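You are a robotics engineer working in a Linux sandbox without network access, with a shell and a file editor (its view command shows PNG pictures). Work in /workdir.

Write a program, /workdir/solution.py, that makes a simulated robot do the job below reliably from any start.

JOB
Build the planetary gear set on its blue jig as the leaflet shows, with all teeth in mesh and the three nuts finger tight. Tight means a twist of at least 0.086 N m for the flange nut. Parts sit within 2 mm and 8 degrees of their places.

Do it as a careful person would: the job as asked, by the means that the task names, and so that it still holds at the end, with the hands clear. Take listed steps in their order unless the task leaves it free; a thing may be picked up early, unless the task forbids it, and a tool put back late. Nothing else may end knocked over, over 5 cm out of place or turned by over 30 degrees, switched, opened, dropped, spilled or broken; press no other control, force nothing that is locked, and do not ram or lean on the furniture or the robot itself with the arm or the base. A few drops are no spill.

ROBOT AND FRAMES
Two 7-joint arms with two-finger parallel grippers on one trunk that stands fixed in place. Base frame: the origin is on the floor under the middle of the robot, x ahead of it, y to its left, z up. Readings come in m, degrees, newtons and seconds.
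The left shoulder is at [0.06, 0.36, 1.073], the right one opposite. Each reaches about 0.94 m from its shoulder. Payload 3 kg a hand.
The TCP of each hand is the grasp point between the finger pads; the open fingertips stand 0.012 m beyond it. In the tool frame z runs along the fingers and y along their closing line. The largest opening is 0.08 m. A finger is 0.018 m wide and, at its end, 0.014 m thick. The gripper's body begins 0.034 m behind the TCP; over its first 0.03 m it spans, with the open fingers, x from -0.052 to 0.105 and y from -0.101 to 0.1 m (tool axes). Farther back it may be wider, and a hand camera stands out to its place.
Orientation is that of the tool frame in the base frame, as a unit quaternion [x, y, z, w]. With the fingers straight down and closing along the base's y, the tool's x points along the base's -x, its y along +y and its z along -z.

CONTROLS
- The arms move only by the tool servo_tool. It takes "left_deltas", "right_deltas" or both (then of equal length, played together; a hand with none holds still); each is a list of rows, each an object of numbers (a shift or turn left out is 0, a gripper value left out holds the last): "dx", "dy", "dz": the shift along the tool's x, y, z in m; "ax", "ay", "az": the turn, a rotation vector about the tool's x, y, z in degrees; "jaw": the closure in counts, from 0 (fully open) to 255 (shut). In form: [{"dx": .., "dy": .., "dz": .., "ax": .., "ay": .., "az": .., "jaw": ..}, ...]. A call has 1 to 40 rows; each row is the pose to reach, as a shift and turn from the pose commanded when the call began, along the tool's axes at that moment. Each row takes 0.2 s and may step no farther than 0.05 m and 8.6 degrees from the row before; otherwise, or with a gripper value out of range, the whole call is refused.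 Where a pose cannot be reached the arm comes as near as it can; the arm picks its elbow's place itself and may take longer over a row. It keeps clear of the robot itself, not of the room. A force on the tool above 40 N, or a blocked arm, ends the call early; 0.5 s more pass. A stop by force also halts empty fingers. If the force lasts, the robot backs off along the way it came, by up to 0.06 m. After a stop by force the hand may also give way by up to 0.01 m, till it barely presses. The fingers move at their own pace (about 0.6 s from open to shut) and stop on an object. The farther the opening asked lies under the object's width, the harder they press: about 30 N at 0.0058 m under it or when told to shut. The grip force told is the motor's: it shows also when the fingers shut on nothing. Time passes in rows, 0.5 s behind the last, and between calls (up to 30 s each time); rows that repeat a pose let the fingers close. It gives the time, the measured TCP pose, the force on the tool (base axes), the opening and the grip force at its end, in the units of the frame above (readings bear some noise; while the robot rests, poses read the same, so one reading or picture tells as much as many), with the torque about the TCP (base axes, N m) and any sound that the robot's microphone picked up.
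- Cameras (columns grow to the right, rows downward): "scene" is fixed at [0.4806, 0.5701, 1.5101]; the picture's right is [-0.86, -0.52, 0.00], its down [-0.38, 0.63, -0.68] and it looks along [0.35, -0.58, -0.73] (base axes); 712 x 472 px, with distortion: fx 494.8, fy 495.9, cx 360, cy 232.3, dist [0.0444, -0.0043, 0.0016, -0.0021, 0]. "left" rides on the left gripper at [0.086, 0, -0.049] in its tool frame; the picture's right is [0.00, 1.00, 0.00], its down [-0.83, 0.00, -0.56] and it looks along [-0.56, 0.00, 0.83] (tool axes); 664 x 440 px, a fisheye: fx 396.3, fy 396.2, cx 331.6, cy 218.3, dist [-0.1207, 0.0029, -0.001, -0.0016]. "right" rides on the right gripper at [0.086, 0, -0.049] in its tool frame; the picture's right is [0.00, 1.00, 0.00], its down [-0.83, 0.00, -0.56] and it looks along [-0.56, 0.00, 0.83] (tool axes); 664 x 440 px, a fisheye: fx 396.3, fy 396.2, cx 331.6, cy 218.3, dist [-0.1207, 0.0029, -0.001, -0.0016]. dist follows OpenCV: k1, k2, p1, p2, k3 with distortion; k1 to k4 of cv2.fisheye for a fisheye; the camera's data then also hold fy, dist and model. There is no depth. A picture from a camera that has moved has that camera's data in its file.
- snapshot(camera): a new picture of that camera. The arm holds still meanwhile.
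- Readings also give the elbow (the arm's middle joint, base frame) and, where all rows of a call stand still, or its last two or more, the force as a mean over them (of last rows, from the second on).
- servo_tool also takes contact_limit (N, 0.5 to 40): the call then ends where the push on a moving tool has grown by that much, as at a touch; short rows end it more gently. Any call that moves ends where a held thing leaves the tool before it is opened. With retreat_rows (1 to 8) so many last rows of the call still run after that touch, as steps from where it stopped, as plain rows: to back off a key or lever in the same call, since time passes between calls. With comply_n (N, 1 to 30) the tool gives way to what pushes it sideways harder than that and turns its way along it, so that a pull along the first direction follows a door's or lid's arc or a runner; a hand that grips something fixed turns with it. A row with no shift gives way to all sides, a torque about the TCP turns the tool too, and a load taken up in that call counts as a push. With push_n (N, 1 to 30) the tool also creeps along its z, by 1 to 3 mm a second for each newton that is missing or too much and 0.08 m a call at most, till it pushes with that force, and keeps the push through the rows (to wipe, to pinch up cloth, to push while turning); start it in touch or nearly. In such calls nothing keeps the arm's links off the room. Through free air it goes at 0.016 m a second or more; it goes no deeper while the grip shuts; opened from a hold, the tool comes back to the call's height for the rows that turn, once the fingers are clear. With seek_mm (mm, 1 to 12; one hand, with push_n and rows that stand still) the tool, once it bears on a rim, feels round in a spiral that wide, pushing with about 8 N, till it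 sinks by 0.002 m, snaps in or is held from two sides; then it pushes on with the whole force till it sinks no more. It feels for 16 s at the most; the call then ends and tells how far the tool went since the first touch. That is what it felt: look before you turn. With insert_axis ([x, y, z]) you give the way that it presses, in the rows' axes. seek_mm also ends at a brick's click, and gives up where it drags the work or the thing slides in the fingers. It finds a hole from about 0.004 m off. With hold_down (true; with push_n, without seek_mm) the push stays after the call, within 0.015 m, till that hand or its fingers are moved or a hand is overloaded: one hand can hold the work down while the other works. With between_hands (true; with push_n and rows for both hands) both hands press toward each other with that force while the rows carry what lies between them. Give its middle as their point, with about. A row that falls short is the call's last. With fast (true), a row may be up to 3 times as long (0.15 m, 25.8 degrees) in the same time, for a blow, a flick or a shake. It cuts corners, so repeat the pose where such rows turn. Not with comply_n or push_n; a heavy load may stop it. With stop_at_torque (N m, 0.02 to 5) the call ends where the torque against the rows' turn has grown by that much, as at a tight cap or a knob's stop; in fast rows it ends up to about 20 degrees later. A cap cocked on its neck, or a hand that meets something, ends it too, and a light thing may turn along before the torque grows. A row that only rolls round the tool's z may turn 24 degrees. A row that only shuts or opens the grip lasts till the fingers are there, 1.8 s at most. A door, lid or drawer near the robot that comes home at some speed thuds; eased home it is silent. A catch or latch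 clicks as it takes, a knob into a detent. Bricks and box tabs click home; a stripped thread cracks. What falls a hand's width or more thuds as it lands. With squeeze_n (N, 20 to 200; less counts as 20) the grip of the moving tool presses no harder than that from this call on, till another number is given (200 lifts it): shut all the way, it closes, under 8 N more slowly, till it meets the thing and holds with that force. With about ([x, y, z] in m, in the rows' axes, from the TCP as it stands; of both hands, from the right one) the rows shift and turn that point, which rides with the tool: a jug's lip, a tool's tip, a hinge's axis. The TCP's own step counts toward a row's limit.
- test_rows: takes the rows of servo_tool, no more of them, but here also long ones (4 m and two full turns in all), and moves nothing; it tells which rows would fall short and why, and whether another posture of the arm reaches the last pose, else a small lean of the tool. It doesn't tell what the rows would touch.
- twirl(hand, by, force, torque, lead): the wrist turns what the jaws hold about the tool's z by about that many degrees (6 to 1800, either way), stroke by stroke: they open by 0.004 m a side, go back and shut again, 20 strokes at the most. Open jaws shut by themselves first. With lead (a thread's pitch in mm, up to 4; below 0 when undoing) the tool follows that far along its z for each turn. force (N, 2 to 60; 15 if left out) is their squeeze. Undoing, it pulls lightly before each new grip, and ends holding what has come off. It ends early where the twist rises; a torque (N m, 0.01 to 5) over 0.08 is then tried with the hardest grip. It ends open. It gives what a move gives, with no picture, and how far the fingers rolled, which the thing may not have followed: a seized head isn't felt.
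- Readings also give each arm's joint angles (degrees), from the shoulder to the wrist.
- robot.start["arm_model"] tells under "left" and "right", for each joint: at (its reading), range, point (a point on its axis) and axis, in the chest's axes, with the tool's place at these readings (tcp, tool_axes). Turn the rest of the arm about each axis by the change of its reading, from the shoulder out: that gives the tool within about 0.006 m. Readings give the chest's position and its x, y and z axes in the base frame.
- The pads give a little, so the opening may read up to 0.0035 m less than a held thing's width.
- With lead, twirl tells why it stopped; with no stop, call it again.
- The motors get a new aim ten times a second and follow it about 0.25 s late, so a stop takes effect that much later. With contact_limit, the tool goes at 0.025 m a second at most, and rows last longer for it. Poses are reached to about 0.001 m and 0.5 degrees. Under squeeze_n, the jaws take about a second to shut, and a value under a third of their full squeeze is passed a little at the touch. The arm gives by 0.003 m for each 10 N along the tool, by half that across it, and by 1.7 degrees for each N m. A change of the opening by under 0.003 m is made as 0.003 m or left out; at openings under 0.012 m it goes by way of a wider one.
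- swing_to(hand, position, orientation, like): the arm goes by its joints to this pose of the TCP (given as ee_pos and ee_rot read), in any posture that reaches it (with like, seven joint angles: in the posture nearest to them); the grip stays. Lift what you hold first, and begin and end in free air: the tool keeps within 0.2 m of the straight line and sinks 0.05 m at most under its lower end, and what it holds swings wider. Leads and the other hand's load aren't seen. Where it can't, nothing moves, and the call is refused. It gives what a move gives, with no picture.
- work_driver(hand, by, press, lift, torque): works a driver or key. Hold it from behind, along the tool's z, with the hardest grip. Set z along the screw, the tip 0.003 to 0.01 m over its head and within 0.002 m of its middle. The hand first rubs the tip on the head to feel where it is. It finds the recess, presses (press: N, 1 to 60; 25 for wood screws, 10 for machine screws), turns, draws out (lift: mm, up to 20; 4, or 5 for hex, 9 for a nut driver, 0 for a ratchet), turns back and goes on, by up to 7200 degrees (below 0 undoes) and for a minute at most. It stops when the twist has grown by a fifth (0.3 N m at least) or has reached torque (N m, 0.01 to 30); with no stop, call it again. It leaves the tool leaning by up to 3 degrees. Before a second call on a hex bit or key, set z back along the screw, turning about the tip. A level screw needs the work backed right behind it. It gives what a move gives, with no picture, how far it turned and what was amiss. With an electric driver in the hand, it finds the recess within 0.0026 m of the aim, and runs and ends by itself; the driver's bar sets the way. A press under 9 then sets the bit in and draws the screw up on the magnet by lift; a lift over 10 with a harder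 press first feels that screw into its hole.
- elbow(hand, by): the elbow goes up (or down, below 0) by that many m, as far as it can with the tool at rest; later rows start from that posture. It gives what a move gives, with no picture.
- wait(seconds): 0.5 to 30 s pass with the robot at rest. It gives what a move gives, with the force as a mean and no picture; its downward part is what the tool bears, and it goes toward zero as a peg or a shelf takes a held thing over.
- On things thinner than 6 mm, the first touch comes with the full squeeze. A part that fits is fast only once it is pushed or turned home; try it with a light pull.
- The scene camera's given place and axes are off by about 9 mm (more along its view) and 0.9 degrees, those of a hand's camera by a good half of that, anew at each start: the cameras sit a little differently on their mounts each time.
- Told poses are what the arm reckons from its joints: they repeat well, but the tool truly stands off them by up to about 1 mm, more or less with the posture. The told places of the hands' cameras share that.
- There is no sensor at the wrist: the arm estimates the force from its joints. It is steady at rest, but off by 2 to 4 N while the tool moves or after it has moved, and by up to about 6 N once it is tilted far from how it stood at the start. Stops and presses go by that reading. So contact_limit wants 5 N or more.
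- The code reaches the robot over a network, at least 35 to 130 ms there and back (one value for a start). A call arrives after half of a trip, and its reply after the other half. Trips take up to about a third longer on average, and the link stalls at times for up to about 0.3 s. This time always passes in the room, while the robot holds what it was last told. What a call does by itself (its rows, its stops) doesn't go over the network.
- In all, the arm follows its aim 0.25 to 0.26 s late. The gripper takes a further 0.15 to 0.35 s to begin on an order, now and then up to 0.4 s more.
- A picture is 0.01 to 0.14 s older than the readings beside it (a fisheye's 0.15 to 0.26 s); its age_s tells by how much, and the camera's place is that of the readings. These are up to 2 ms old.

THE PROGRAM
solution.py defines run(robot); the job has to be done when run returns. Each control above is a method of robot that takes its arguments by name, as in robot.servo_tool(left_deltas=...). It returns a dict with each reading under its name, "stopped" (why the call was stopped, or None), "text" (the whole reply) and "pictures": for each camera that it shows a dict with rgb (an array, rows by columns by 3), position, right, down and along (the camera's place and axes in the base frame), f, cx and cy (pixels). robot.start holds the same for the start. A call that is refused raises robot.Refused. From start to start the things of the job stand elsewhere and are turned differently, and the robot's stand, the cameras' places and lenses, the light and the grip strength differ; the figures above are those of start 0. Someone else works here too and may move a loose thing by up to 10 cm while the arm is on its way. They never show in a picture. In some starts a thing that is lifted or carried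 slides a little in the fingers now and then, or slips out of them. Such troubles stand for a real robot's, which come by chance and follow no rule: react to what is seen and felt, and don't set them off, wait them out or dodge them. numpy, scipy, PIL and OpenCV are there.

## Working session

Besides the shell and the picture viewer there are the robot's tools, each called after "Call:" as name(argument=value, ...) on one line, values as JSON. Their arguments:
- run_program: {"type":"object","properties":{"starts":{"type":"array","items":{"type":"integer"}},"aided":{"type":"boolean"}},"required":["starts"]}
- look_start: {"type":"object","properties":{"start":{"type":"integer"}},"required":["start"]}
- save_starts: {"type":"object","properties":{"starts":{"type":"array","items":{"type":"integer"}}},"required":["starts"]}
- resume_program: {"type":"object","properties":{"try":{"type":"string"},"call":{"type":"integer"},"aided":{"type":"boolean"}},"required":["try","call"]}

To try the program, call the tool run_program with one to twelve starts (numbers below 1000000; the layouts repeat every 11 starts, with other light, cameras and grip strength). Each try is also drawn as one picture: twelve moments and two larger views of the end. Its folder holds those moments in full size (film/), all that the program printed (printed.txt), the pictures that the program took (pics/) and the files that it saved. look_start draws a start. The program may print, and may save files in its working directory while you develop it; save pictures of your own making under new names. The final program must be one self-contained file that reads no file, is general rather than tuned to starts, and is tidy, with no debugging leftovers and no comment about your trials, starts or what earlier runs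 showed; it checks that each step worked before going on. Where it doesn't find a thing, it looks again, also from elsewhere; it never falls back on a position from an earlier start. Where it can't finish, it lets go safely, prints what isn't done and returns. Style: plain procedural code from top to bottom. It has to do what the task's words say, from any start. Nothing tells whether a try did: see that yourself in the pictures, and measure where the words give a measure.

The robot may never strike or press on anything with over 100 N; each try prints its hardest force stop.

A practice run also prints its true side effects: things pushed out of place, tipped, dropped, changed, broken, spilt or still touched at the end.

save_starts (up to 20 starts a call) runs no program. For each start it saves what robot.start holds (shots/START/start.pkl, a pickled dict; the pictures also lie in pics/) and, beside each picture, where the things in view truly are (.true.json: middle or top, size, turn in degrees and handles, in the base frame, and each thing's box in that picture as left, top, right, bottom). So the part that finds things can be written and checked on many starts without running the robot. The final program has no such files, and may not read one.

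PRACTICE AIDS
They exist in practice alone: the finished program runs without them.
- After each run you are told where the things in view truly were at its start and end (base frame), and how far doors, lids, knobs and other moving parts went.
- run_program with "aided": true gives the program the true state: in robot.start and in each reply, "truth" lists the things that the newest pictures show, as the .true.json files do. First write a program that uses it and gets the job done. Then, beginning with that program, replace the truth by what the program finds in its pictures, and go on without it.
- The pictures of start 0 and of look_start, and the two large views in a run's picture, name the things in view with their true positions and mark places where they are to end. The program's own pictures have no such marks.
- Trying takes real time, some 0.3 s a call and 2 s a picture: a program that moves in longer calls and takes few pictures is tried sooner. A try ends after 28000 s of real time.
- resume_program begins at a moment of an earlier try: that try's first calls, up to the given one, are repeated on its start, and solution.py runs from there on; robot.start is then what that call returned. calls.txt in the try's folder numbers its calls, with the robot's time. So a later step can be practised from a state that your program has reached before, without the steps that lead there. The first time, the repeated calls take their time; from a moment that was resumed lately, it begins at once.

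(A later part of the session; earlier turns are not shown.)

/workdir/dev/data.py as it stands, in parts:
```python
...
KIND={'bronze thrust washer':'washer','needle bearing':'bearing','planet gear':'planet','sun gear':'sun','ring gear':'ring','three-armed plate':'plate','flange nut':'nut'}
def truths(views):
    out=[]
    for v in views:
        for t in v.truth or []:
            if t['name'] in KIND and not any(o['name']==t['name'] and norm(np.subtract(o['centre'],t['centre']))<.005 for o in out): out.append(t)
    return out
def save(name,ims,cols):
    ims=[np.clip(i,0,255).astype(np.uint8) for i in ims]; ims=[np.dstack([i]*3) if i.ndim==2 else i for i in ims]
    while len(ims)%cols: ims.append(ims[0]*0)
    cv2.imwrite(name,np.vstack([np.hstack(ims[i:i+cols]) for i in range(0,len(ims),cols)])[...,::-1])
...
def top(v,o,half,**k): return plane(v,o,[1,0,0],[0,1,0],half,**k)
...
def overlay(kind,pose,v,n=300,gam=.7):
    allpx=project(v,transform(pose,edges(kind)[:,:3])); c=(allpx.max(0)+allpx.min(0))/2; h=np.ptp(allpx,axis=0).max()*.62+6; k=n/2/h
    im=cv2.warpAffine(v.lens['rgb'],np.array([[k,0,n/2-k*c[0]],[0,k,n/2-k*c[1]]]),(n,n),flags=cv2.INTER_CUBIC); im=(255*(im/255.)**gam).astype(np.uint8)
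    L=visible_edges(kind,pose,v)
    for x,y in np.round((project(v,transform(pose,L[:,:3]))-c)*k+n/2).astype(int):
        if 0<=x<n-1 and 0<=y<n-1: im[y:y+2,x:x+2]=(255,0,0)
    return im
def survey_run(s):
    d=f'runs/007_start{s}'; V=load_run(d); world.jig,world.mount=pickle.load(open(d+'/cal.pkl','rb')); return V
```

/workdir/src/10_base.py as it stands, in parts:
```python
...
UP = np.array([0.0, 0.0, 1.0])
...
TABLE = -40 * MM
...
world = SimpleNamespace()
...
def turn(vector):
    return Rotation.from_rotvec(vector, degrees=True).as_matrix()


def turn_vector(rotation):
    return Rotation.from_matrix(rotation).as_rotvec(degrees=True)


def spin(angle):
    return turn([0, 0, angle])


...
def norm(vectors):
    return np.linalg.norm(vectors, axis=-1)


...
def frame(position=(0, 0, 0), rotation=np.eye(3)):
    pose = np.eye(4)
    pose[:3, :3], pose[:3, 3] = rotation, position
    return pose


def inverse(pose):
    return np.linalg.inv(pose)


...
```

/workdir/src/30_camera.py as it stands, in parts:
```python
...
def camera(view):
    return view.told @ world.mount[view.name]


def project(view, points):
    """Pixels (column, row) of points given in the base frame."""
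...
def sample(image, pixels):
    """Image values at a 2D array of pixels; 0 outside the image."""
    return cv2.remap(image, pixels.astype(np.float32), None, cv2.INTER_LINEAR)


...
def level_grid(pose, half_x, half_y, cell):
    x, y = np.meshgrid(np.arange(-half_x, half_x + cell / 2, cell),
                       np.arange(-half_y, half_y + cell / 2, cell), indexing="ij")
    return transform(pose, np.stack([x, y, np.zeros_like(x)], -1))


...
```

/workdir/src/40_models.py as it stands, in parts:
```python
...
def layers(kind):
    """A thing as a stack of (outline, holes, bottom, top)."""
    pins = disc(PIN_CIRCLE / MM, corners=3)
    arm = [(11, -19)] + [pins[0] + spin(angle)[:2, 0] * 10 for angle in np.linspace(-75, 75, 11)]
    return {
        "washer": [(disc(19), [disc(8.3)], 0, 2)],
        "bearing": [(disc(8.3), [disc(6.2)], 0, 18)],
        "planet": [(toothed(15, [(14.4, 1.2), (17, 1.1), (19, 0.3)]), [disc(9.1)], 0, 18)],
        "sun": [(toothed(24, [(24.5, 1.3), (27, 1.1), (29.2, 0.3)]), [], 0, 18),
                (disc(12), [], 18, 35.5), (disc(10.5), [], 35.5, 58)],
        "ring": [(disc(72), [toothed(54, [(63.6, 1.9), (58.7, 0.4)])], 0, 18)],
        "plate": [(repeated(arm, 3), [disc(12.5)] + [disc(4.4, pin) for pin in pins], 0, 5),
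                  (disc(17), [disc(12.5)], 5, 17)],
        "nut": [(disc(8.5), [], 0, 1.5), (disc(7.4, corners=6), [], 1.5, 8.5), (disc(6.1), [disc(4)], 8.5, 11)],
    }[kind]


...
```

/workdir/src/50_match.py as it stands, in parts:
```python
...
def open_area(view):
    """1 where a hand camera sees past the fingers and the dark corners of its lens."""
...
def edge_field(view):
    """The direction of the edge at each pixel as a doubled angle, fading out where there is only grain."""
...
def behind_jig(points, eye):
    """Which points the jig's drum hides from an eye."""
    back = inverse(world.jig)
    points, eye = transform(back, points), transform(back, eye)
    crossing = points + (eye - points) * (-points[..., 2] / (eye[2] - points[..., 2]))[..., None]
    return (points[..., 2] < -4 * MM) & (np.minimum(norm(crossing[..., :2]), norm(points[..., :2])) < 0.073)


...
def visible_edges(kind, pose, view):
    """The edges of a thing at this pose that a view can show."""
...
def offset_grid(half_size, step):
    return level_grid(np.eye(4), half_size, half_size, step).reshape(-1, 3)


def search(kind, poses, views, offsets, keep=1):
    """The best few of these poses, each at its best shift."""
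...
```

```bash
cd /workdir; cat dev/hook.py dev/collect.py dev/data.py dev/mont.py dev/lg.sh; cat tmp/t.py; cat tmp/list.py; ls runs
```

```text
# ---- development hooks
import pickle as _pk, time as _tm
_dev = SimpleNamespace(f=None, t0=_tm.time(), views=[], truth={})
np.set_printoptions(suppress=True, precision=1, linewidth=200)
def log(*a):
    if _dev.f is None: _dev.f = open('log.txt', 'w', buffering=1)
    print('%4.0f/%4.0f' % (world.readings.get('clock', 0), _tm.time() - _dev.t0), *a, file=_dev.f)
_look = look
def look(name):
    v = _look(name); v.index = len(_dev.views); v.truth = world.readings.get('truth')
    _dev.views.append(dict(name=name, tool=v.tool, gap=v.gap, truth=v.truth, mount=dict(world.mount), jig=getattr(world, 'jig', None), clock=world.readings.get('clock')))
    _pk.dump(_dev.views, open('views.pkl', 'wb'))
    return v
def run(robot):
    world.robot, world.readings = robot, dict(robot.start)
    world.mount = {n: np.eye(4) for n in HANDS + ('scene',)}
    views = [make_view(n, p) for n, p in robot.start['pictures'].items()]
    s, c = spot_jig(views, (0.65, 0), 0.6, np.arange(0.6, 0.95, 0.01), 0.005)
    world.jig = frame(c); log(s, c * 1000)
    hand = nearer_hand(c); views = []
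    for roll, h in ((0, .16), (-70, .11), (70, .11), (0, .11)):
        travel(hand, viewpoint(hand, c, h, roll), rest=3); views.append(look(hand))
    s, c = spot_jig(views, c, 0.16, c[2] + np.arange(-.03, .03, .002), 0.002)
    yaw = wrap(pin_heading(views, c), 120); world.jig = frame(c, spin(yaw)); log(s, c * 1000, yaw)
    for hand in HANDS:
        if hand == 'right':
            for roll, h in ((0, .16), (-50, .11), (50, .11), (0, .11)):
                travel(hand, viewpoint(hand, c, h, roll), rest=3); views.append(look(hand))
        for i, v in enumerate((.08, .23, .38)):
            for u in (-.15, 0, .14)[::(-1) ** i]:
                travel(hand, viewpoint(hand, transform(world.jig, [u, v * SIDE[hand], TABLE]), .16, 0, 28), rest=2); look(hand)
import sys,glob,json,pickle,os,time
exec(''.join(open(f).read() for f in sorted(glob.glob('/workdir/src/*.py'))))
np.set_printoptions(suppress=True, precision=1, linewidth=200)
def load_run(d,idx=None):
    meta=pickle.load(open(d+'/views.pkl','rb'))
    fs=sorted([f for f in glob.glob(d+'/pics/*.png') if not os.path.basename(f).startswith('000_')],key=lambda f:int(os.path.basename(f).split('_')[0]))
    world.mount={n:np.eye(4) for n in HANDS+('scene',)}; out=[]
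    for i,(m,f) in enumerate(zip(meta,fs)):
        if idx is not None and i not in idx: continue
        p={k:(np.array(v) if isinstance(v,list) else v) for k,v in json.load(open(f[:-3]+'json')).items()}
        p['rgb']=cv2.imread(f)[...,::-1].copy(); n=m['name']
        if n in HANDS: world.readings={n+'_ee_pos':m['tool'][:3,3],n+'_ee_rot':Rotation.from_matrix(m['tool'][:3,:3]).as_quat(),n+'_finger_gap':m['gap']}
        v=make_view(n,p); v.truth=m['truth']; v.meta=m; v.index=i; out.append(v)
    return out
KIND={'bronze thrust washer':'washer','needle bearing':'bearing','planet gear':'planet','sun gear':'sun','ring gear':'ring','three-armed plate':'plate','flange nut':'nut'}
def truths(views):
    out=[]
    for v in views:
        for t in v.truth or []:
            if t['name'] in KIND and not any(o['name']==t['name'] and norm(np.subtract(o['centre'],t['centre']))<.005 for o in out): out.append(t)
    return out
def save(name,ims,cols):
    ims=[np.clip(i,0,255).astype(np.uint8) for i in ims]; ims=[np.dstack([i]*3) if i.ndim==2 else i for i in ims]
    while len(ims)%cols: ims.append(ims[0]*0)
    cv2.imwrite(name,np.vstack([np.hstack(ims[i:i+cols]) for i in range(0,len(ims),cols)])[...,::-1])
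def plane(v,o,a,b,half,n=400,grid=5,gam=.7):
    g=np.linspace(-half,half,n)/1000; P=np.array(o)+g[None,:,None]*np.array(a)-g[:,None,None]*np.array(b)
    im=cv2.remap(v.lens['rgb'],project(v,P).astype(np.float32),None,cv2.INTER_CUBIC); im=(255*(im/255.)**gam).astype(np.uint8)
    for u in np.arange(-(half//grid)*grid,half+.1,grid):
        for w in np.arange(-(half//grid)*grid,half+.1,grid):
            cv2.circle(im,(int(round((u+half)/2/half*(n-1))),int(round((w+half)/2/half*(n-1)))),1,(255,0,0) if u==0 or w==0 else (0,255,255),-1)
    return im
def top(v,o,half,**k): return plane(v,o,[1,0,0],[0,1,0],half,**k)
def side(v,o,half,**k): return plane(v,o,unit(np.cross(np.array(o)-camera(v)[:3,3],UP)),UP,half,**k)
def overlay(kind,pose,v,n=300,gam=.7):
    allpx=project(v,transform(pose,edges(kind)[:,:3])); c=(allpx.max(0)+allpx.min(0))/2; h=np.ptp(allpx,axis=0).max()*.62+6; k=n/2/h
    im=cv2.warpAffine(v.lens['rgb'],np.array([[k,0,n/2-k*c[0]],[0,k,n/2-k*c[1]]]),(n,n),flags=cv2.INTER_CUBIC); im=(255*(im/255.)**gam).astype(np.uint8)
    L=visible_edges(kind,pose,v)
    for x,y in np.round((project(v,transform(pose,L[:,:3]))-c)*k+n/2).astype(int):
        if 0<=x<n-1 and 0<=y<n-1: im[y:y+2,x:x+2]=(255,0,0)
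    return im
def survey_run(s):
    d=f'runs/007_start{s}'; V=load_run(d); world.jig,world.mount=pickle.load(open(d+'/cal.pkl','rb')); return V
import sys,cv2,numpy as np,pickle
def load(f):
    if f.endswith('.pkl'):
        d=pickle.load(open(f,'rb'))
        if 'pictures' in d: d=list(d['pictures'].values())[0]
        return d['rgb'][...,::-1].copy()
    return cv2.imread(f)
if __name__=='__main__':
    out=sys.argv[1]; cols=int(sys.argv[2]); sc=float(sys.argv[3]); rot=sys.argv[4]=='r'
    ims=[load(f) for f in sys.argv[5:]]
    h,w=ims[0].shape[:2]
    ims=[cv2.resize(i[::-1,::-1] if rot else i,(int(w*sc),int(h*sc)),interpolation=cv2.INTER_CUBIC if sc>1 else cv2.INTER_AREA) for i in ims]
    while len(ims)%cols: ims.append(ims[0]*0)
    cv2.imwrite(out,np.vstack([np.hstack(ims[i:i+cols]) for i in range(0,len(ims),cols)]))
sed -E 's/stopped in row ([0-9]+) \((left|right) hand\): the force on the tool changed by as much as was asked; the commanded pose now lies on the row.s line, as far along as the tool got/TOUCH\1/' ${1:-$(ls -d /workdir/runs/* | tail -1)}/log.txt | cut -c1-${W:-400}
exec(open('dev/data.py').read())
ims=[]
for s in (11,13,17):
    V=survey_run(s); t=time.time()
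    G=level_grid(world.jig@frame([0,0,TABLE]),.32,.6,.002)
    col=0;busy=0;W=1e-9
    for v in V:
        edge_field(v)
        px=project(v,G); eye=camera(v)[:3,3]; d=eye-G
        w=sample(open_area(v),px)*~behind_jig(G,eye)*(d[...,2]/norm(d))**10
        c=sample(v.colour,px); col=col+w[...,None]*c; W=W+w
        busy=busy+w*sample(cv2.blur(v.strength,(3,3)),project(v,G+UP*.016))
    col/=W[...,None]; busy/=W
    green=(2*col[...,1]-col[...,0]-col[...,2])/(col.sum(-1)+1); gr=(col[...,1]-col[...,0])/(col.sum(-1)+1)
    ims+=[i[::-1,::-1] for i in (col,busy*255,128+gr*1000)]; print(time.time()-t)
save('tmp/a.png',ims,3)
import json,pickle,sys,numpy as np
for s in map(int,sys.argv[1:]):
    d=pickle.load(open(f'shots/{s}/start.pkl','rb'))
    print('== start',s,d['left_ee_pos'],d['right_ee_pos'],d['chest position'],d['pictures']['scene']['position'])
    seen={}
    for c in ['scene','left','right']:
        for t in json.load(open(f'shots/{s}/pics/000_{c}.true.json'))['things']:
            seen[(t['name'],tuple(t['centre']))]=t
    for k in sorted(seen):
        t=seen[k]; print('  %-22s'%t['name'],t['centre'],t['size'],t['yaw'],t['tilt'],t['foot_top_z'], {a:b for a,b in t.items() if a not in('name','centre','size','yaw','tilt','foot_top_z','box')} or '')
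002_start0
003_start0
004_start0
005_start0
006_start0
007_start11
007_start12
007_start13
007_start14
007_start15
007_start16
007_start17
007_start18
007_start19
007_start20
007_start21
```

```bash
cd /workdir; python3 tmp/list.py 0 1 2 3 4 5 6 7 8 9 10
```

```text
== start 0 [0.5201, 0.1466, 1.0103] [0.5986, -0.3358, 1.0944] [0.0002, -0.0002, 1.073] [0.4806 0.5701 1.5101]
  bronze thrust washer   [0.825, -0.164, 0.759] [0.038, 0.038, 0.002] -89.0 0 [0.758, 0.76] 
  flange nut             [0.605, -0.049, 0.763] [0.017, 0.017, 0.011] -89.0 0 [0.758, 0.769] 
  flange nut             [0.606, -0.115, 0.763] [0.017, 0.017, 0.011] -89.0 0 [0.758, 0.769] 
  flange nut             [0.607, -0.181, 0.763] [0.017, 0.017, 0.011] -89.0 0 [0.758, 0.769] 
  needle bearing         [0.655, 0.025, 0.749] [0.018, 0.018, 0.018] 90.0 90 [0.736, 0.761] 
  needle bearing         [0.722, -0.026, 0.757] [0.018, 0.018, 0.018] 132.0 0 [0.748, 0.766] 
  needle bearing         [0.772, -0.184, 0.757] [0.018, 0.018, 0.018] -25.0 0 [0.748, 0.766] 
  parts board            [0.726, -0.113, 0.751] [0.19, 0.28, 0.023] -89.0 0 [0.74, 0.763] 
  parts board            [0.735, 0.26, 0.751] [0.16, 0.28, 0.023] -90.0 0 [0.74, 0.763] 
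  planet gear            [0.593, 0.063, 0.749] [0.037, 0.037, 0.018] 160.0 0 [0.74, 0.758] 
  planet gear            [0.792, -0.042, 0.757] [0.037, 0.037, 0.018] -41.0 0 [0.748, 0.766] 
  planet gear            [0.848, -0.296, 0.749] [0.037, 0.037, 0.018] 58.0 0 [0.74, 0.758] 
  ring gear              [0.638, 0.256, 0.757] [0.138, 0.138, 0.018] 11.0 0 [0.748, 0.766] 
  sun gear               [0.762, -0.277, 0.769] [0.058, 0.058, 0.058] 130.0 0 [0.74, 0.798] 
  three-armed plate      [0.823, 0.174, 0.758] [0.096, 0.086, 0.017] -149.0 2 [0.748, 0.767] 
== start 1 [0.4956, 0.1732, 1.0742] [0.5736, -0.3355, 1.0773] [-0.0002, -0.0002, 1.073] [0.4154 0.0462 1.728 ]
  bronze thrust washer   [0.833, -0.247, 0.759] [0.038, 0.038, 0.002] -90.0 0 [0.758, 0.76] 
  flange nut             [0.615, -0.261, 0.763] [0.017, 0.017, 0.011] -90.0 0 [0.758, 0.769] 
  flange nut             [0.615, -0.195, 0.763] [0.017, 0.017, 0.011] -90.0 0 [0.758, 0.769] 
  flange nut             [0.615, -0.129, 0.763] [0.017, 0.017, 0.011] -90.0 0 [0.758, 0.769] 
  needle bearing         [0.633, -0.062, 0.749] [0.018, 0.018, 0.018] -20.0 0 [0.74, 0.758] 
  needle bearing         [0.811, 0.09, 0.759] [0.018, 0.018, 0.018] -78.0 0 [0.75, 0.768] 
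  needle bearing         [0.853, -0.111, 0.757] [0.018, 0.018, 0.018] 21.0 0 [0.748, 0.766] 
  parts board            [0.735, -0.195, 0.751] [0.19, 0.28, 0.023] -90.0 0 [0.74, 0.763] 
  parts board            [0.735, 0.222, 0.751] [0.16, 0.28, 0.023] -91.0 0 [0.74, 0.763] 
  planet gear            [0.606, 0.036, 0.749] [0.037, 0.037, 0.018] -130.0 0 [0.74, 0.758] 
  planet gear            [0.698, -0.365, 0.749] [0.037, 0.037, 0.018] 98.0 0 [0.74, 0.758] 
  planet gear            [0.787, -0.347, 0.749] [0.037, 0.037, 0.018] 141.0 0 [0.74, 0.758] 
  ring gear              [0.626, 0.195, 0.757] [0.138, 0.138, 0.018] 84.0 0 [0.748, 0.766] 
  sun gear               [0.949, -0.316, 0.769] [0.058, 0.058, 0.058] -28.0 0 [0.74, 0.798] 
  three-armed plate      [0.768, 0.305, 0.756] [0.096, 0.086, 0.017] 96.0 8 [0.74, 0.772] 
== start 2 [0.6103, 0.2024, 1.0799] [0.5702, -0.3289, 1.11] [-0.0, 0.0, 1.073] [ 0.216  -0.6827  1.1963]
  bronze thrust washer   [0.833, -0.147, 0.759] [0.038, 0.038, 0.002] -90.0 0 [0.758, 0.76] 
  flange nut             [0.615, -0.161, 0.763] [0.017, 0.017, 0.011] -90.0 0 [0.758, 0.769] 
  flange nut             [0.615, -0.095, 0.763] [0.017, 0.017, 0.011] -90.0 0 [0.758, 0.769] 
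  flange nut             [0.615, -0.029, 0.763] [0.017, 0.017, 0.011] -90.0 0 [0.758, 0.769] 
  needle bearing         [0.56, -0.169, 0.749] [0.018, 0.018, 0.018] 134.0 0 [0.74, 0.758] 
  needle bearing         [0.593, 0.098, 0.749] [0.018, 0.018, 0.018] -20.0 0 [0.74, 0.758] 
  needle bearing         [0.728, -0.014, 0.757] [0.018, 0.018, 0.018] 173.0 0 [0.748, 0.766] 
  parts board            [0.714, 0.354, 0.751] [0.16, 0.28, 0.023] -89.0 0 [0.74, 0.763] 
  planet gear            [0.613, 0.04, 0.749] [0.037, 0.037, 0.018] 81.0 0 [0.74, 0.758] 
  planet gear            [0.734, -0.223, 0.749] [0.037, 0.037, 0.018] 87.0 0 [0.74, 0.758] 
  planet gear            [0.735, -0.126, 0.757] [0.037, 0.037, 0.018] -18.0 0 [0.748, 0.766] 
  ring gear              [0.619, 0.422, 0.755] [0.138, 0.138, 0.018] 143.0 5 [0.738, 0.773] 
  sun gear               [0.65, 0.119, 0.774] [0.058, 0.058, 0.058] -76.0 11 [0.739, 0.809] 
  three-armed plate      [0.801, 0.355, 0.766] [0.096, 0.086, 0.017] -89.0 0 [0.758, 0.775] 
== start 3 [0.566, 0.1204, 1.0201] [0.5148, -0.3498, 1.0233] [0.0001, 0.0001, 1.0729] [ 0.49   -0.0505  1.7815]
  bronze thrust washer   [0.819, -0.252, 0.759] [0.038, 0.038, 0.002] -90.0 0 [0.758, 0.76] 
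  flange nut             [0.601, -0.264, 0.763] [0.017, 0.017, 0.011] -90.0 0 [0.758, 0.769] 
  flange nut             [0.602, -0.198, 0.763] [0.017, 0.017, 0.011] -90.0 0 [0.758, 0.769] 
  flange nut             [0.602, -0.132, 0.763] [0.017, 0.017, 0.011] -90.0 0 [0.758, 0.769] 
  needle bearing         [0.576, 0.013, 0.749] [0.018, 0.018, 0.018] -55.0 0 [0.74, 0.758] 
  needle bearing         [0.644, -0.333, 0.749] [0.018, 0.018, 0.018] -26.0 0 [0.74, 0.758] 
  needle bearing         [0.854, -0.084, 0.749] [0.018, 0.018, 0.018] 151.0 0 [0.74, 0.758] 
  parts board            [0.722, -0.199, 0.751] [0.19, 0.28, 0.023] -90.0 0 [0.74, 0.763] 
  parts board            [0.725, 0.202, 0.751] [0.16, 0.28, 0.023] -90.0 0 [0.74, 0.763] 
  planet gear            [0.6, -0.041, 0.749] [0.037, 0.037, 0.018] 150.0 0 [0.74, 0.758] 
  planet gear            [0.631, 0.073, 0.749] [0.037, 0.037, 0.018] 173.0 0 [0.74, 0.758] 
  planet gear            [0.703, -0.35, 0.749] [0.037, 0.037, 0.018] -114.0 0 [0.74, 0.758] 
  ring gear              [0.631, 0.276, 0.755] [0.138, 0.138, 0.018] 41.0 5 [0.738, 0.772] 
  sun gear               [0.74, -0.154, 0.777] [0.058, 0.058, 0.058] -130.0 0 [0.748, 0.806] 
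  three-armed plate      [0.792, 0.269, 0.756] [0.096, 0.086, 0.017] 84.0 0 [0.748, 0.765] 
== start 4 [0.5645, 0.1807, 1.0114] [0.4705, -0.298, 1.016] [0.0001, 0.0001, 1.0731] [ 0.3738 -0.1587  1.7396]
  bronze thrust washer   [0.833, -0.247, 0.759] [0.038, 0.038, 0.002] -90.0 0 [0.758, 0.76] 
  flange nut             [0.615, -0.261, 0.763] [0.017, 0.017, 0.011] -90.0 0 [0.758, 0.769] 
  flange nut             [0.615, -0.195, 0.763] [0.017, 0.017, 0.011] -90.0 0 [0.758, 0.769] 
  flange nut             [0.615, -0.129, 0.763] [0.017, 0.017, 0.011] -90.0 0 [0.758, 0.769] 
  needle bearing         [0.628, 0.053, 0.749] [0.018, 0.018, 0.018] -80.0 0 [0.74, 0.758] 
  needle bearing         [0.815, -0.332, 0.749] [0.018, 0.018, 0.018] -77.0 0 [0.74, 0.758] 
  needle bearing         [0.869, 0.074, 0.749] [0.018, 0.018, 0.018] 158.0 0 [0.74, 0.758] 
  parts board            [0.728, 0.231, 0.751] [0.16, 0.28, 0.023] -91.0 0 [0.74, 0.763] 
  parts board            [0.735, -0.195, 0.751] [0.19, 0.28, 0.023] -90.0 0 [0.74, 0.763] 
  planet gear            [0.623, -0.021, 0.749] [0.037, 0.037, 0.018] -126.0 0 [0.74, 0.758] 
  planet gear            [0.679, -0.142, 0.757] [0.037, 0.037, 0.018] 60.0 0 [0.748, 0.766] 
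  planet gear            [0.745, -0.229, 0.757] [0.037, 0.037, 0.018] 44.0 0 [0.748, 0.766] 
  ring gear              [0.61, 0.163, 0.755] [0.138, 0.138, 0.018] 83.0 5 [0.738, 0.771] 
  sun gear               [0.93, -0.306, 0.769] [0.058, 0.058, 0.058] 22.0 0 [0.74, 0.798] 
  three-armed plate      [0.803, 0.288, 0.756] [0.096, 0.086, 0.017] -107.0 0 [0.748, 0.765] 
== start 5 [0.5724, 0.2633, 1.021] [0.5019, -0.2112, 1.0834] [-0.0, -0.0001, 1.0731] [ 0.3797 -0.6968  1.4653]
  bronze thrust washer   [0.833, -0.247, 0.759] [0.038, 0.038, 0.002] -90.0 0 [0.758, 0.76] 
  flange nut             [0.615, -0.261, 0.763] [0.017, 0.017, 0.011] -90.0 0 [0.758, 0.769] 
  flange nut             [0.615, -0.195, 0.763] [0.017, 0.017, 0.011] -90.0 0 [0.758, 0.769] 
  flange nut             [0.615, -0.129, 0.763] [0.017, 0.017, 0.011] -90.0 0 [0.758, 0.769] 
  needle bearing         [0.603, 0.065, 0.749] [0.018, 0.018, 0.018] 46.0 0 [0.74, 0.758] 
  needle bearing         [0.66, 0.018, 0.749] [0.018, 0.018, 0.018] -90.0 90 [0.738, 0.759] 
  needle bearing         [0.671, -0.082, 0.749] [0.018, 0.018, 0.018] 68.0 0 [0.74, 0.758] 
  parts board            [0.73, 0.206, 0.751] [0.16, 0.28, 0.023] -92.0 0 [0.74, 0.763] 
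  parts board            [0.735, -0.195, 0.751] [0.19, 0.28, 0.023] -90.0 0 [0.74, 0.763] 
  planet gear            [0.567, -0.173, 0.749] [0.037, 0.037, 0.018] 14.0 0 [0.74, 0.758] 
  planet gear            [0.606, 0.0, 0.749] [0.037, 0.037, 0.018] 51.0 0 [0.74, 0.758] 
  planet gear            [0.763, -0.362, 0.749] [0.037, 0.037, 0.018] -131.0 0 [0.74, 0.758] 
  ring gear              [0.643, 0.289, 0.755] [0.138, 0.138, 0.018] -110.0 5 [0.738, 0.773] 
  sun gear               [0.68, -0.266, 0.777] [0.058, 0.058, 0.058] -120.0 0 [0.748, 0.806] 
  three-armed plate      [0.813, 0.28, 0.756] [0.096, 0.086, 0.017] -45.0 0 [0.748, 0.765] 
== start 6 [0.5189, 0.3651, 1.0489] [0.5279, -0.098, 1.0363] [0.0, 0.0001, 1.073] [0.0449 0.0233 1.461 ]
  bronze thrust washer   [0.626, -0.057, 0.759] [0.038, 0.038, 0.002] -135.0 0 [0.758, 0.76] 
  flange nut             [0.462, 0.088, 0.763] [0.017, 0.017, 0.011] -135.0 0 [0.758, 0.769] 
  flange nut             [0.509, 0.134, 0.763] [0.017, 0.017, 0.011] -135.0 0 [0.758, 0.769] 
  flange nut             [0.556, 0.181, 0.763] [0.017, 0.017, 0.011] -135.0 0 [0.758, 0.769] 
  needle bearing         [0.384, 0.037, 0.749] [0.018, 0.018, 0.018] -63.0 0 [0.74, 0.758] 
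  needle bearing         [0.683, 0.151, 0.759] [0.018, 0.018, 0.018] 135.0 0 [0.75, 0.768] 
  needle bearing         [0.788, 0.049, 0.749] [0.018, 0.018, 0.018] -37.0 0 [0.74, 0.758] 
  parts board            [0.594, 0.049, 0.751] [0.19, 0.28, 0.023] -135.0 0 [0.74, 0.763] 
  planet gear            [0.472, -0.043, 0.749] [0.037, 0.037, 0.018] 25.0 0 [0.74, 0.758] 
  planet gear            [0.629, 0.043, 0.757] [0.037, 0.037, 0.018] 107.0 0 [0.748, 0.766] 
  planet gear            [0.68, 0.091, 0.757] [0.037, 0.037, 0.018] 32.0 0 [0.748, 0.766] 
  ring gear              [0.896, 0.448, 0.757] [0.138, 0.138, 0.018] 112.0 0 [0.748, 0.766] 
  sun gear               [0.723, -0.166, 0.769] [0.058, 0.058, 0.058] 42.0 0 [0.74, 0.798] 
  three-armed plate      [0.665, 0.289, 0.748] [0.096, 0.086, 0.017] -117.0 0 [0.74, 0.757] 
== start 7 [0.6385, 0.1931, 1.1172] [0.5255, -0.3205, 1.0134] [-0.0, 0.0001, 1.0729] [ 0.4112 -0.779   1.3824]
  bronze thrust washer   [0.833, -0.247, 0.759] [0.038, 0.038, 0.002] -90.0 0 [0.758, 0.76] 
  flange nut             [0.615, -0.261, 0.763] [0.017, 0.017, 0.011] -90.0 0 [0.758, 0.769] 
  flange nut             [0.615, -0.195, 0.763] [0.017, 0.017, 0.011] -90.0 0 [0.758, 0.769] 
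  flange nut             [0.615, -0.129, 0.763] [0.017, 0.017, 0.011] -90.0 0 [0.758, 0.769] 
  needle bearing         [0.565, -0.156, 0.749] [0.018, 0.018, 0.018] 5.0 0 [0.74, 0.758] 
  needle bearing         [0.629, -0.05, 0.749] [0.018, 0.018, 0.018] -159.0 0 [0.74, 0.758] 
  needle bearing         [0.754, -0.196, 0.757] [0.018, 0.018, 0.018] 45.0 0 [0.748, 0.766] 
  parts board            [0.725, 0.237, 0.751] [0.16, 0.28, 0.023] -88.0 0 [0.74, 0.763] 
  parts board            [0.735, -0.195, 0.751] [0.19, 0.28, 0.023] -90.0 0 [0.74, 0.763] 
  planet gear            [0.617, 0.022, 0.749] [0.037, 0.037, 0.018] 126.0 0 [0.74, 0.758] 
  planet gear            [0.732, -0.301, 0.754] [0.037, 0.037, 0.018] -10.0 18 [0.739, 0.769] 
  planet gear            [0.81, -0.384, 0.749] [0.037, 0.037, 0.018] -59.0 0 [0.74, 0.758] 
  ring gear              [0.614, 0.261, 0.757] [0.138, 0.138, 0.018] -48.0 6 [0.738, 0.776] 
  sun gear               [0.935, -0.283, 0.769] [0.058, 0.058, 0.058] 53.0 0 [0.74, 0.798] 
  three-armed plate      [0.855, 0.328, 0.754] [0.096, 0.086, 0.017] 3.0 10 [0.734, 0.774] 
== start 8 [0.6122, 0.2309, 1.0259] [0.5594, -0.2631, 1.1057] [-0.0001, 0.0001, 1.0731] [ 0.2211 -0.7     1.2505]
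  bronze thrust washer   [0.828, -0.251, 0.759] [0.038, 0.038, 0.002] -89.0 0 [0.758, 0.76] 
  flange nut             [0.608, -0.137, 0.763] [0.017, 0.017, 0.011] -89.0 0 [0.758, 0.769] 
  flange nut             [0.61, -0.203, 0.763] [0.017, 0.017, 0.011] -89.0 0 [0.758, 0.769] 
  flange nut             [0.611, -0.269, 0.763] [0.017, 0.017, 0.011] -89.0 0 [0.758, 0.769] 
  needle bearing         [0.572, 0.01, 0.749] [0.018, 0.018, 0.018] 80.0 0 [0.74, 0.758] 
  needle bearing         [0.725, -0.161, 0.757] [0.018, 0.018, 0.018] -105.0 0 [0.748, 0.766] 
  needle bearing         [0.77, -0.203, 0.757] [0.018, 0.018, 0.018] 174.0 0 [0.748, 0.766] 
  parts board            [0.73, -0.201, 0.751] [0.19, 0.28, 0.023] -89.0 0 [0.74, 0.763] 
  parts board            [0.735, 0.21, 0.751] [0.16, 0.28, 0.023] -90.0 0 [0.74, 0.763] 
  planet gear            [0.606, -0.045, 0.749] [0.037, 0.037, 0.018] 39.0 0 [0.74, 0.758] 
  planet gear            [0.623, 0.073, 0.749] [0.037, 0.037, 0.018] -134.0 0 [0.74, 0.758] 
  planet gear            [0.923, -0.271, 0.749] [0.037, 0.037, 0.018] 170.0 0 [0.74, 0.758] 
  ring gear              [0.638, 0.261, 0.756] [0.138, 0.138, 0.018] -92.0 6 [0.737, 0.775] 
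  sun gear               [0.718, -0.09, 0.774] [0.058, 0.058, 0.058] -90.0 12 [0.74, 0.809] 
  three-armed plate      [0.829, 0.286, 0.756] [0.096, 0.086, 0.017] 81.0 0 [0.748, 0.765] 
== start 9 [0.5545, 0.1607, 1.0447] [0.5795, -0.3037, 1.0156] [0.0002, -0.0001, 1.073] [0.2403 0.6557 1.4095]
  bronze thrust washer   [0.817, -0.139, 0.759] [0.038, 0.038, 0.002] -88.0 0 [0.758, 0.76] 
  flange nut             [0.594, -0.03, 0.763] [0.017, 0.017, 0.011] -88.0 0 [0.758, 0.769] 
  flange nut             [0.597, -0.096, 0.763] [0.017, 0.017, 0.011] -88.0 0 [0.758, 0.769] 
  flange nut             [0.6, -0.162, 0.763] [0.017, 0.017, 0.011] -88.0 0 [0.758, 0.769] 
  needle bearing         [0.781, 0.206, 0.749] [0.018, 0.018, 0.018] 180.0 0 [0.74, 0.758] 
  needle bearing         [0.866, 0.136, 0.749] [0.018, 0.018, 0.018] -91.0 90 [0.736, 0.762] 
  needle bearing         [0.871, 0.175, 0.749] [0.018, 0.018, 0.018] 65.0 0 [0.74, 0.758] 
  parts board            [0.717, -0.091, 0.751] [0.19, 0.28, 0.023] -88.0 0 [0.74, 0.763] 
  parts board            [0.734, 0.334, 0.751] [0.16, 0.28, 0.023] -95.0 0 [0.74, 0.763] 
  planet gear            [0.648, -0.119, 0.757] [0.037, 0.037, 0.018] 87.0 0 [0.748, 0.766] 
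  planet gear            [0.683, -0.245, 0.749] [0.037, 0.037, 0.018] 27.0 0 [0.74, 0.758] 
  planet gear            [0.861, -0.232, 0.749] [0.037, 0.037, 0.018] -161.0 0 [0.74, 0.758] 
  ring gear              [0.622, 0.337, 0.757] [0.138, 0.138, 0.018] -46.0 0 [0.748, 0.766] 
  sun gear               [0.761, -0.057, 0.777] [0.058, 0.058, 0.058] 86.0 0 [0.748, 0.806] 
  three-armed plate      [0.626, 0.107, 0.752] [0.096, 0.086, 0.017] 23.0 7 [0.735, 0.768] 
== start 10 [0.5589, 0.2864, 1.084] [0.5214, -0.1522, 1.0313] [0.0002, -0.0, 1.0728] [0.2202 0.7874 1.395 ]
  bronze thrust washer   [0.81, -0.065, 0.759] [0.038, 0.038, 0.002] -88.0 0 [0.758, 0.76] 
  flange nut             [0.588, 0.045, 0.763] [0.017, 0.017, 0.011] -88.0 0 [0.758, 0.769] 
  flange nut             [0.59, -0.021, 0.763] [0.017, 0.017, 0.011] -88.0 0 [0.758, 0.769] 
  flange nut             [0.593, -0.087, 0.763] [0.017, 0.017, 0.011] -88.0 0 [0.758, 0.769] 
  needle bearing         [0.589, 0.234, 0.749] [0.018, 0.018, 0.018] 69.0 0 [0.74, 0.758] 
  needle bearing         [0.674, -0.049, 0.757] [0.018, 0.018, 0.018] 90.0 0 [0.748, 0.766] 
  needle bearing         [0.728, -0.006, 0.757] [0.018, 0.018, 0.018] -166.0 0 [0.748, 0.766] 
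  parts board            [0.71, -0.017, 0.751] [0.19, 0.28, 0.023] -88.0 0 [0.74, 0.763] 
  parts board            [0.722, 0.356, 0.751] [0.16, 0.28, 0.023] -95.0 0 [0.74, 0.763] 
  planet gear            [0.627, 0.137, 0.749] [0.037, 0.037, 0.018] 91.0 0 [0.74, 0.758] 
  planet gear            [0.657, 0.226, 0.749] [0.037, 0.037, 0.018] 81.0 0 [0.74, 0.758] 
  planet gear            [0.729, -0.108, 0.757] [0.037, 0.037, 0.018] 87.0 0 [0.748, 0.766] 
  ring gear              [0.665, 0.454, 0.756] [0.138, 0.138, 0.018] -102.0 6 [0.739, 0.772] 
  sun gear               [0.698, -0.218, 0.769] [0.058, 0.058, 0.058] 68.0 0 [0.74, 0.798] 
  three-armed plate      [0.822, 0.4, 0.756] [0.096, 0.086, 0.017] -18.0 0 [0.748, 0.765] 
```

View /workdir/start0/pics/000_scene.png

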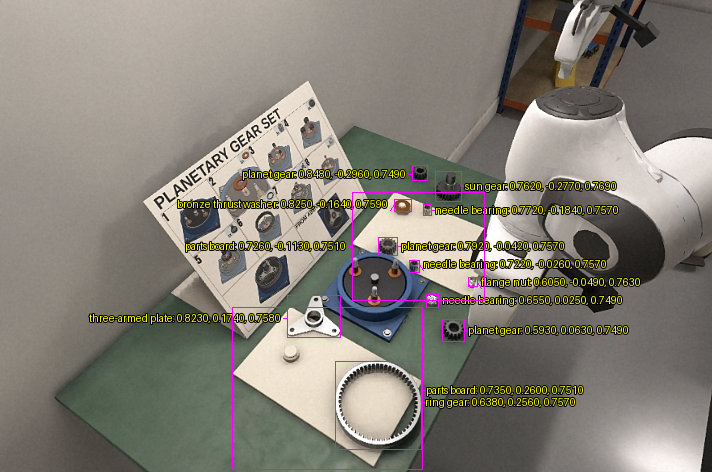

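```bash
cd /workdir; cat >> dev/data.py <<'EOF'
HEIGHT_T={'washer':2,'bearing':18,'planet':18,'sun':58,'ring':18,'plate':17,'nut':11}
def true_pose(t):
    k=KIND[t['name']]; c=np.array(t['centre'],float)
    if t['tilt']>80:
        R=turn([0,90,0]); return k,frame(c-R[:,2]*.009,R)
    R=spin(t['yaw'])
    return k,frame(c-UP*HEIGHT_T[k]/2000-(R[:,0]*.011 if k=='plate' else 0),R)
EOF
cat > tmp/t.py <<'EOF'
exec(open('dev/data.py').read())
V=survey_run(11); ims=[]
for t in truths(V):
    k,P=true_pose(t)
    def q(v):
        d=camera(v)[:3,3]-P[:3,3]
        return len(visible_edges(k,P,v))*d[2]/norm(d)**3
    vs=sorted(V,key=lambda v:-q(v))[:4]
    s,P2=search(k,[P@frame(rotation=spin(a)) for a in (0,-4,4,-8,8,12)],vs,offset_grid(.012,.001))[0]
    s2,P3=fit(k,P2,vs,[3,3,2,2,2,10])
    print(k,round(s,2),round(s2,2),(P3[:3,3]-P[:3,3])*1000,turn_vector((inverse(P)@P3)[:3,:3]))
    ims.append(overlay(k,P3,vs[0]))
save('tmp/a.png',ims,5)
EOF
python3 tmp/t.py
```

```text
washer 1.12 1.14 [ 0.6  1.7 -0.3] [-1.  -0.2  8.9]
bearing 0.7 0.76 [0.6 0.7 0.7] [-0.3 -0.  12.1]
planet 0.44 0.49 [0.5 0.8 0.7] [ 0.2 -0.7 -1. ]
bearing 0.72 0.78 [-0.1  0.4  0.9] [ 1.   0.5 24. ]
planet 0.45 0.48 [0.9 0.9 0.1] [-0.5  0.3  1. ]
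bearing 0.67 0.69 [ 0.7  0.8 -0.2] [ 0.1 -0.2  3.3]
planet 0.5 0.5 [0.8 1.2 0.1] [ 0.1 -0.2 -0.1]
sun 0.53 0.61 [1.2 1.5 0.4] [-0.3 -0.1  0.1]
ring 0.32 0.32 [-3.8  0.9 -0.7] [-0.2 -0.9 -3.5]
plate 0.13 0.14 [-11.2   5.   -0.4] [-0.6 -1.5 -8.1]
nut 0.47 0.56 [0.8 1.4 1.4] [ 0.2 -0.1 -4.9]
nut 0.49 0.54 [1.  1.3 1. ] [-0.1  0.  -8.5]
nut 0.42 0.47 [1.1 1.2 1. ] [-0.4 -0.2 -9.6]
```

View /workdir/tmp/a.png

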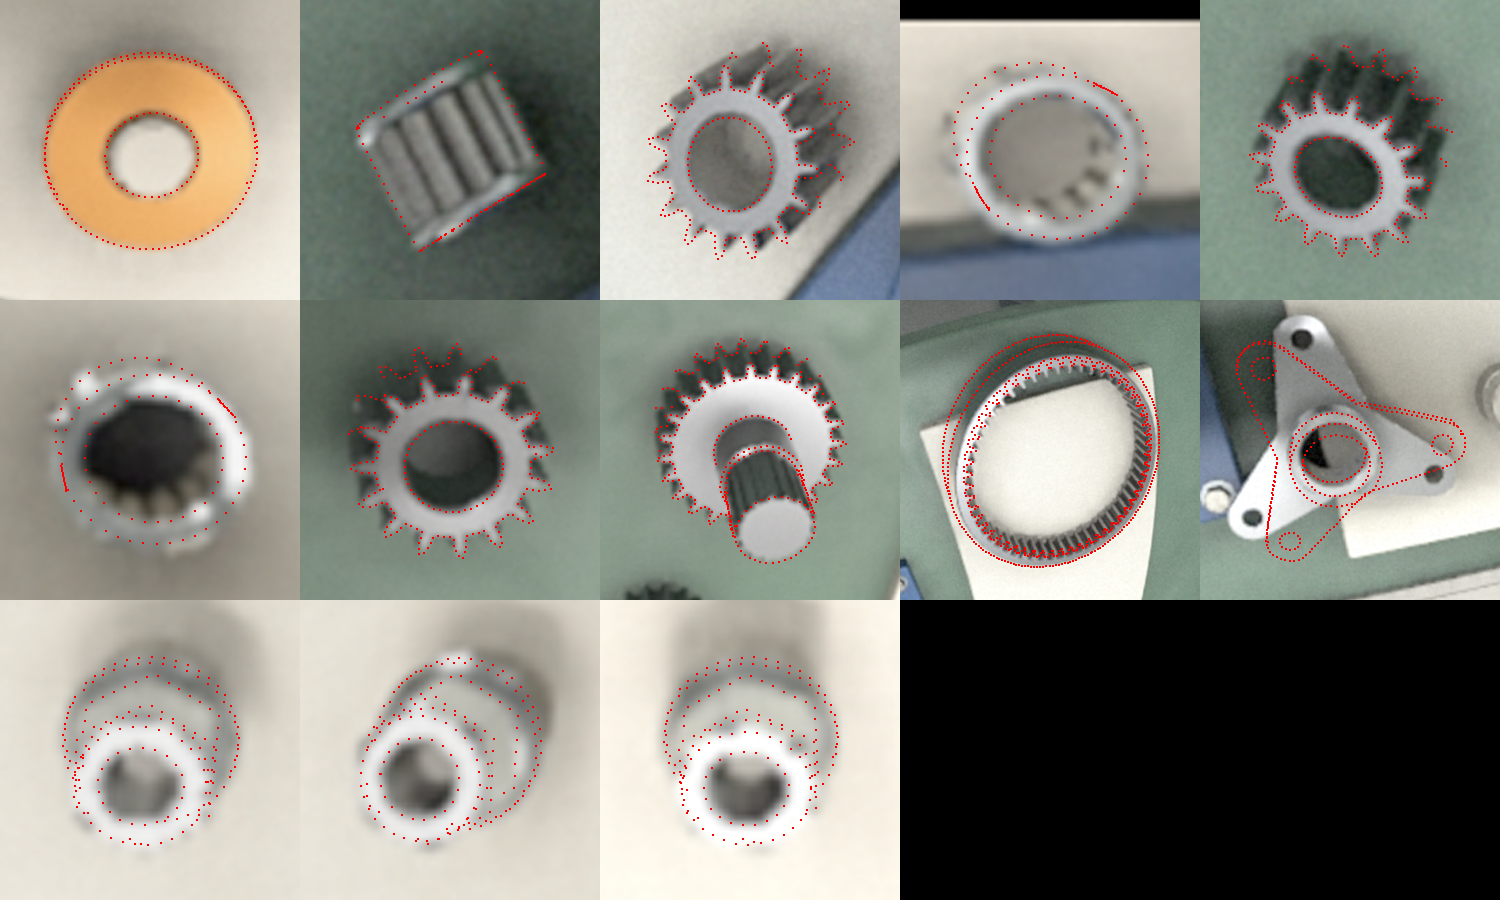

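```bash
cd /workdir; cat > tmp/t.py <<'EOF'
exec(open('dev/data.py').read())
V=survey_run(11); ims=[]
for t in truths(V):
    k,P=true_pose(t)
    if k not in ('ring',): continue
    def q(v):
        d=camera(v)[:3,3]-P[:3,3]
        return len(visible_edges(k,P,v))*d[2]**3/norm(d)**5
    vs=sorted(V,key=lambda v:-q(v))[:2]
    for v in vs:
        ims.append(top(v,P[:3,3]+[0.0007,0.001,.018],80,n=750,grid=10))
save('tmp/a.png',ims,2)
EOF
python3 tmp/t.py
```

```text
(no output)
```

View /workdir/tmp/a.png

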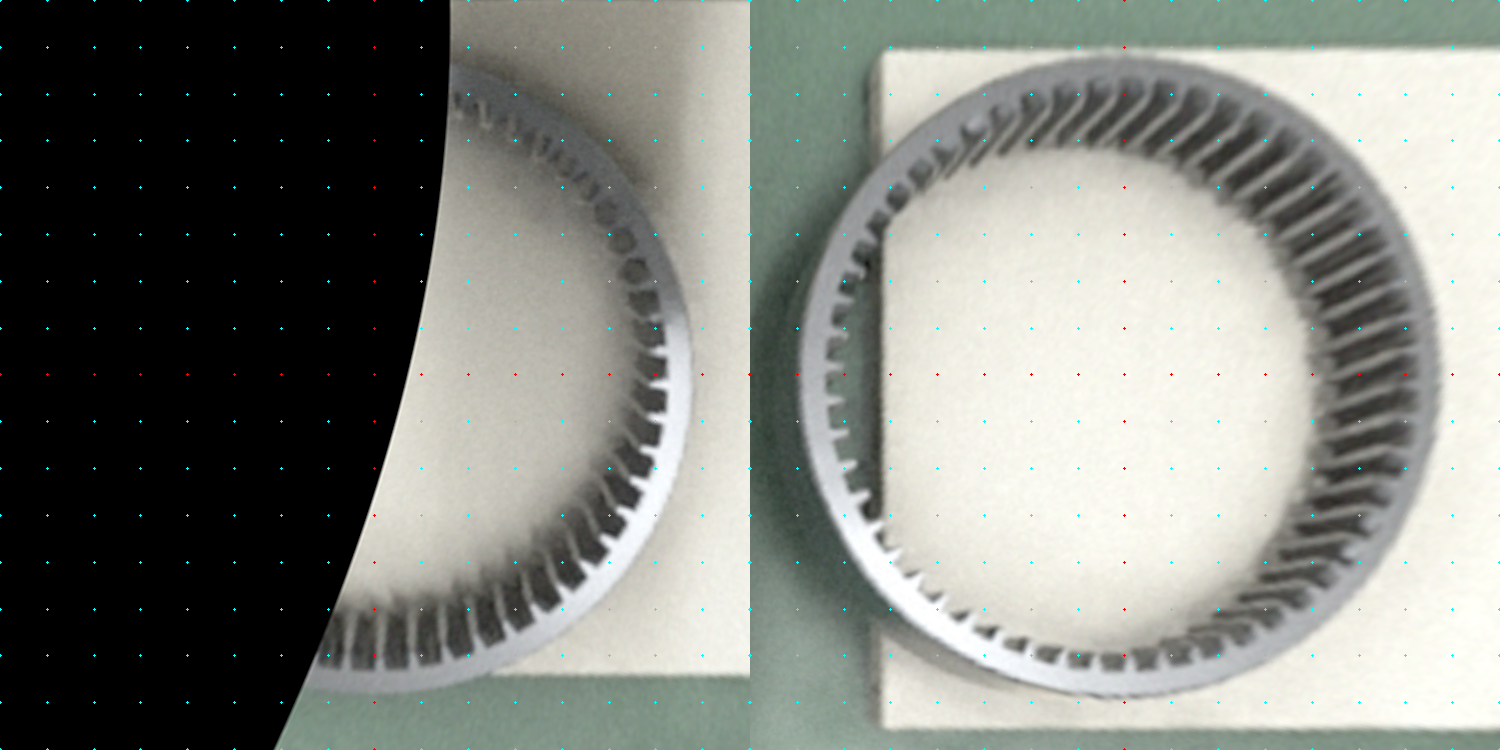

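```bash
cd /workdir; sed -i 's/"ring": \[(disc(72)/"ring": [(disc(68.7)/' src/40_models.py
python3 - <<'EOF'
s=open('dev/data.py').read()
s=s.replace("R=spin(t['yaw'])\n","R=spin(t['yaw']+(90 if k=='plate' else 0))\n")
open('dev/data.py','w').write(s)
EOF
cat > tmp/t.py <<'EOF'
exec(open('dev/data.py').read())
ims=[]
for s in range(11,22):
    V=survey_run(s); t=time.time()
    G=level_grid(world.jig@frame([0,0,TABLE]),.32,.6,.002)
    col=0;busy=0;W=1e-9
    for v in V:
        f=edge_field(v)
        corner=cv2.GaussianBlur(norm(f),(0,0),5)-norm(cv2.GaussianBlur(f,(0,0),5))
        px=project(v,G); eye=camera(v)[:3,3]; d=eye-G
        px2=project(v,G+UP*.018)
        op=cv2.erode(open_area(v),np.ones((15,15)))
        w=sample(op,px)*sample(op,px2)*~behind_jig(G,eye)*(d[...,2]/norm(d))**10
        c=sample(v.colour,px); col=col+w[...,None]*c; W=W+w
        busy=busy+w*sample(corner,px2)
    col/=W[...,None]; busy/=W
    pickle.dump((G,col,busy,W,truths(V),world.jig),open(f'tmp/map{s}.pkl','wb'))
    if s in (12,16,20): ims+=[i[::-1,::-1] for i in (col,busy*500)]; print(time.time()-t)
save('tmp/a.png',ims,2)
EOF
python3 tmp/t.py
```

```text
1.9076616764068604
1.8851587772369385
1.8582806587219238
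```

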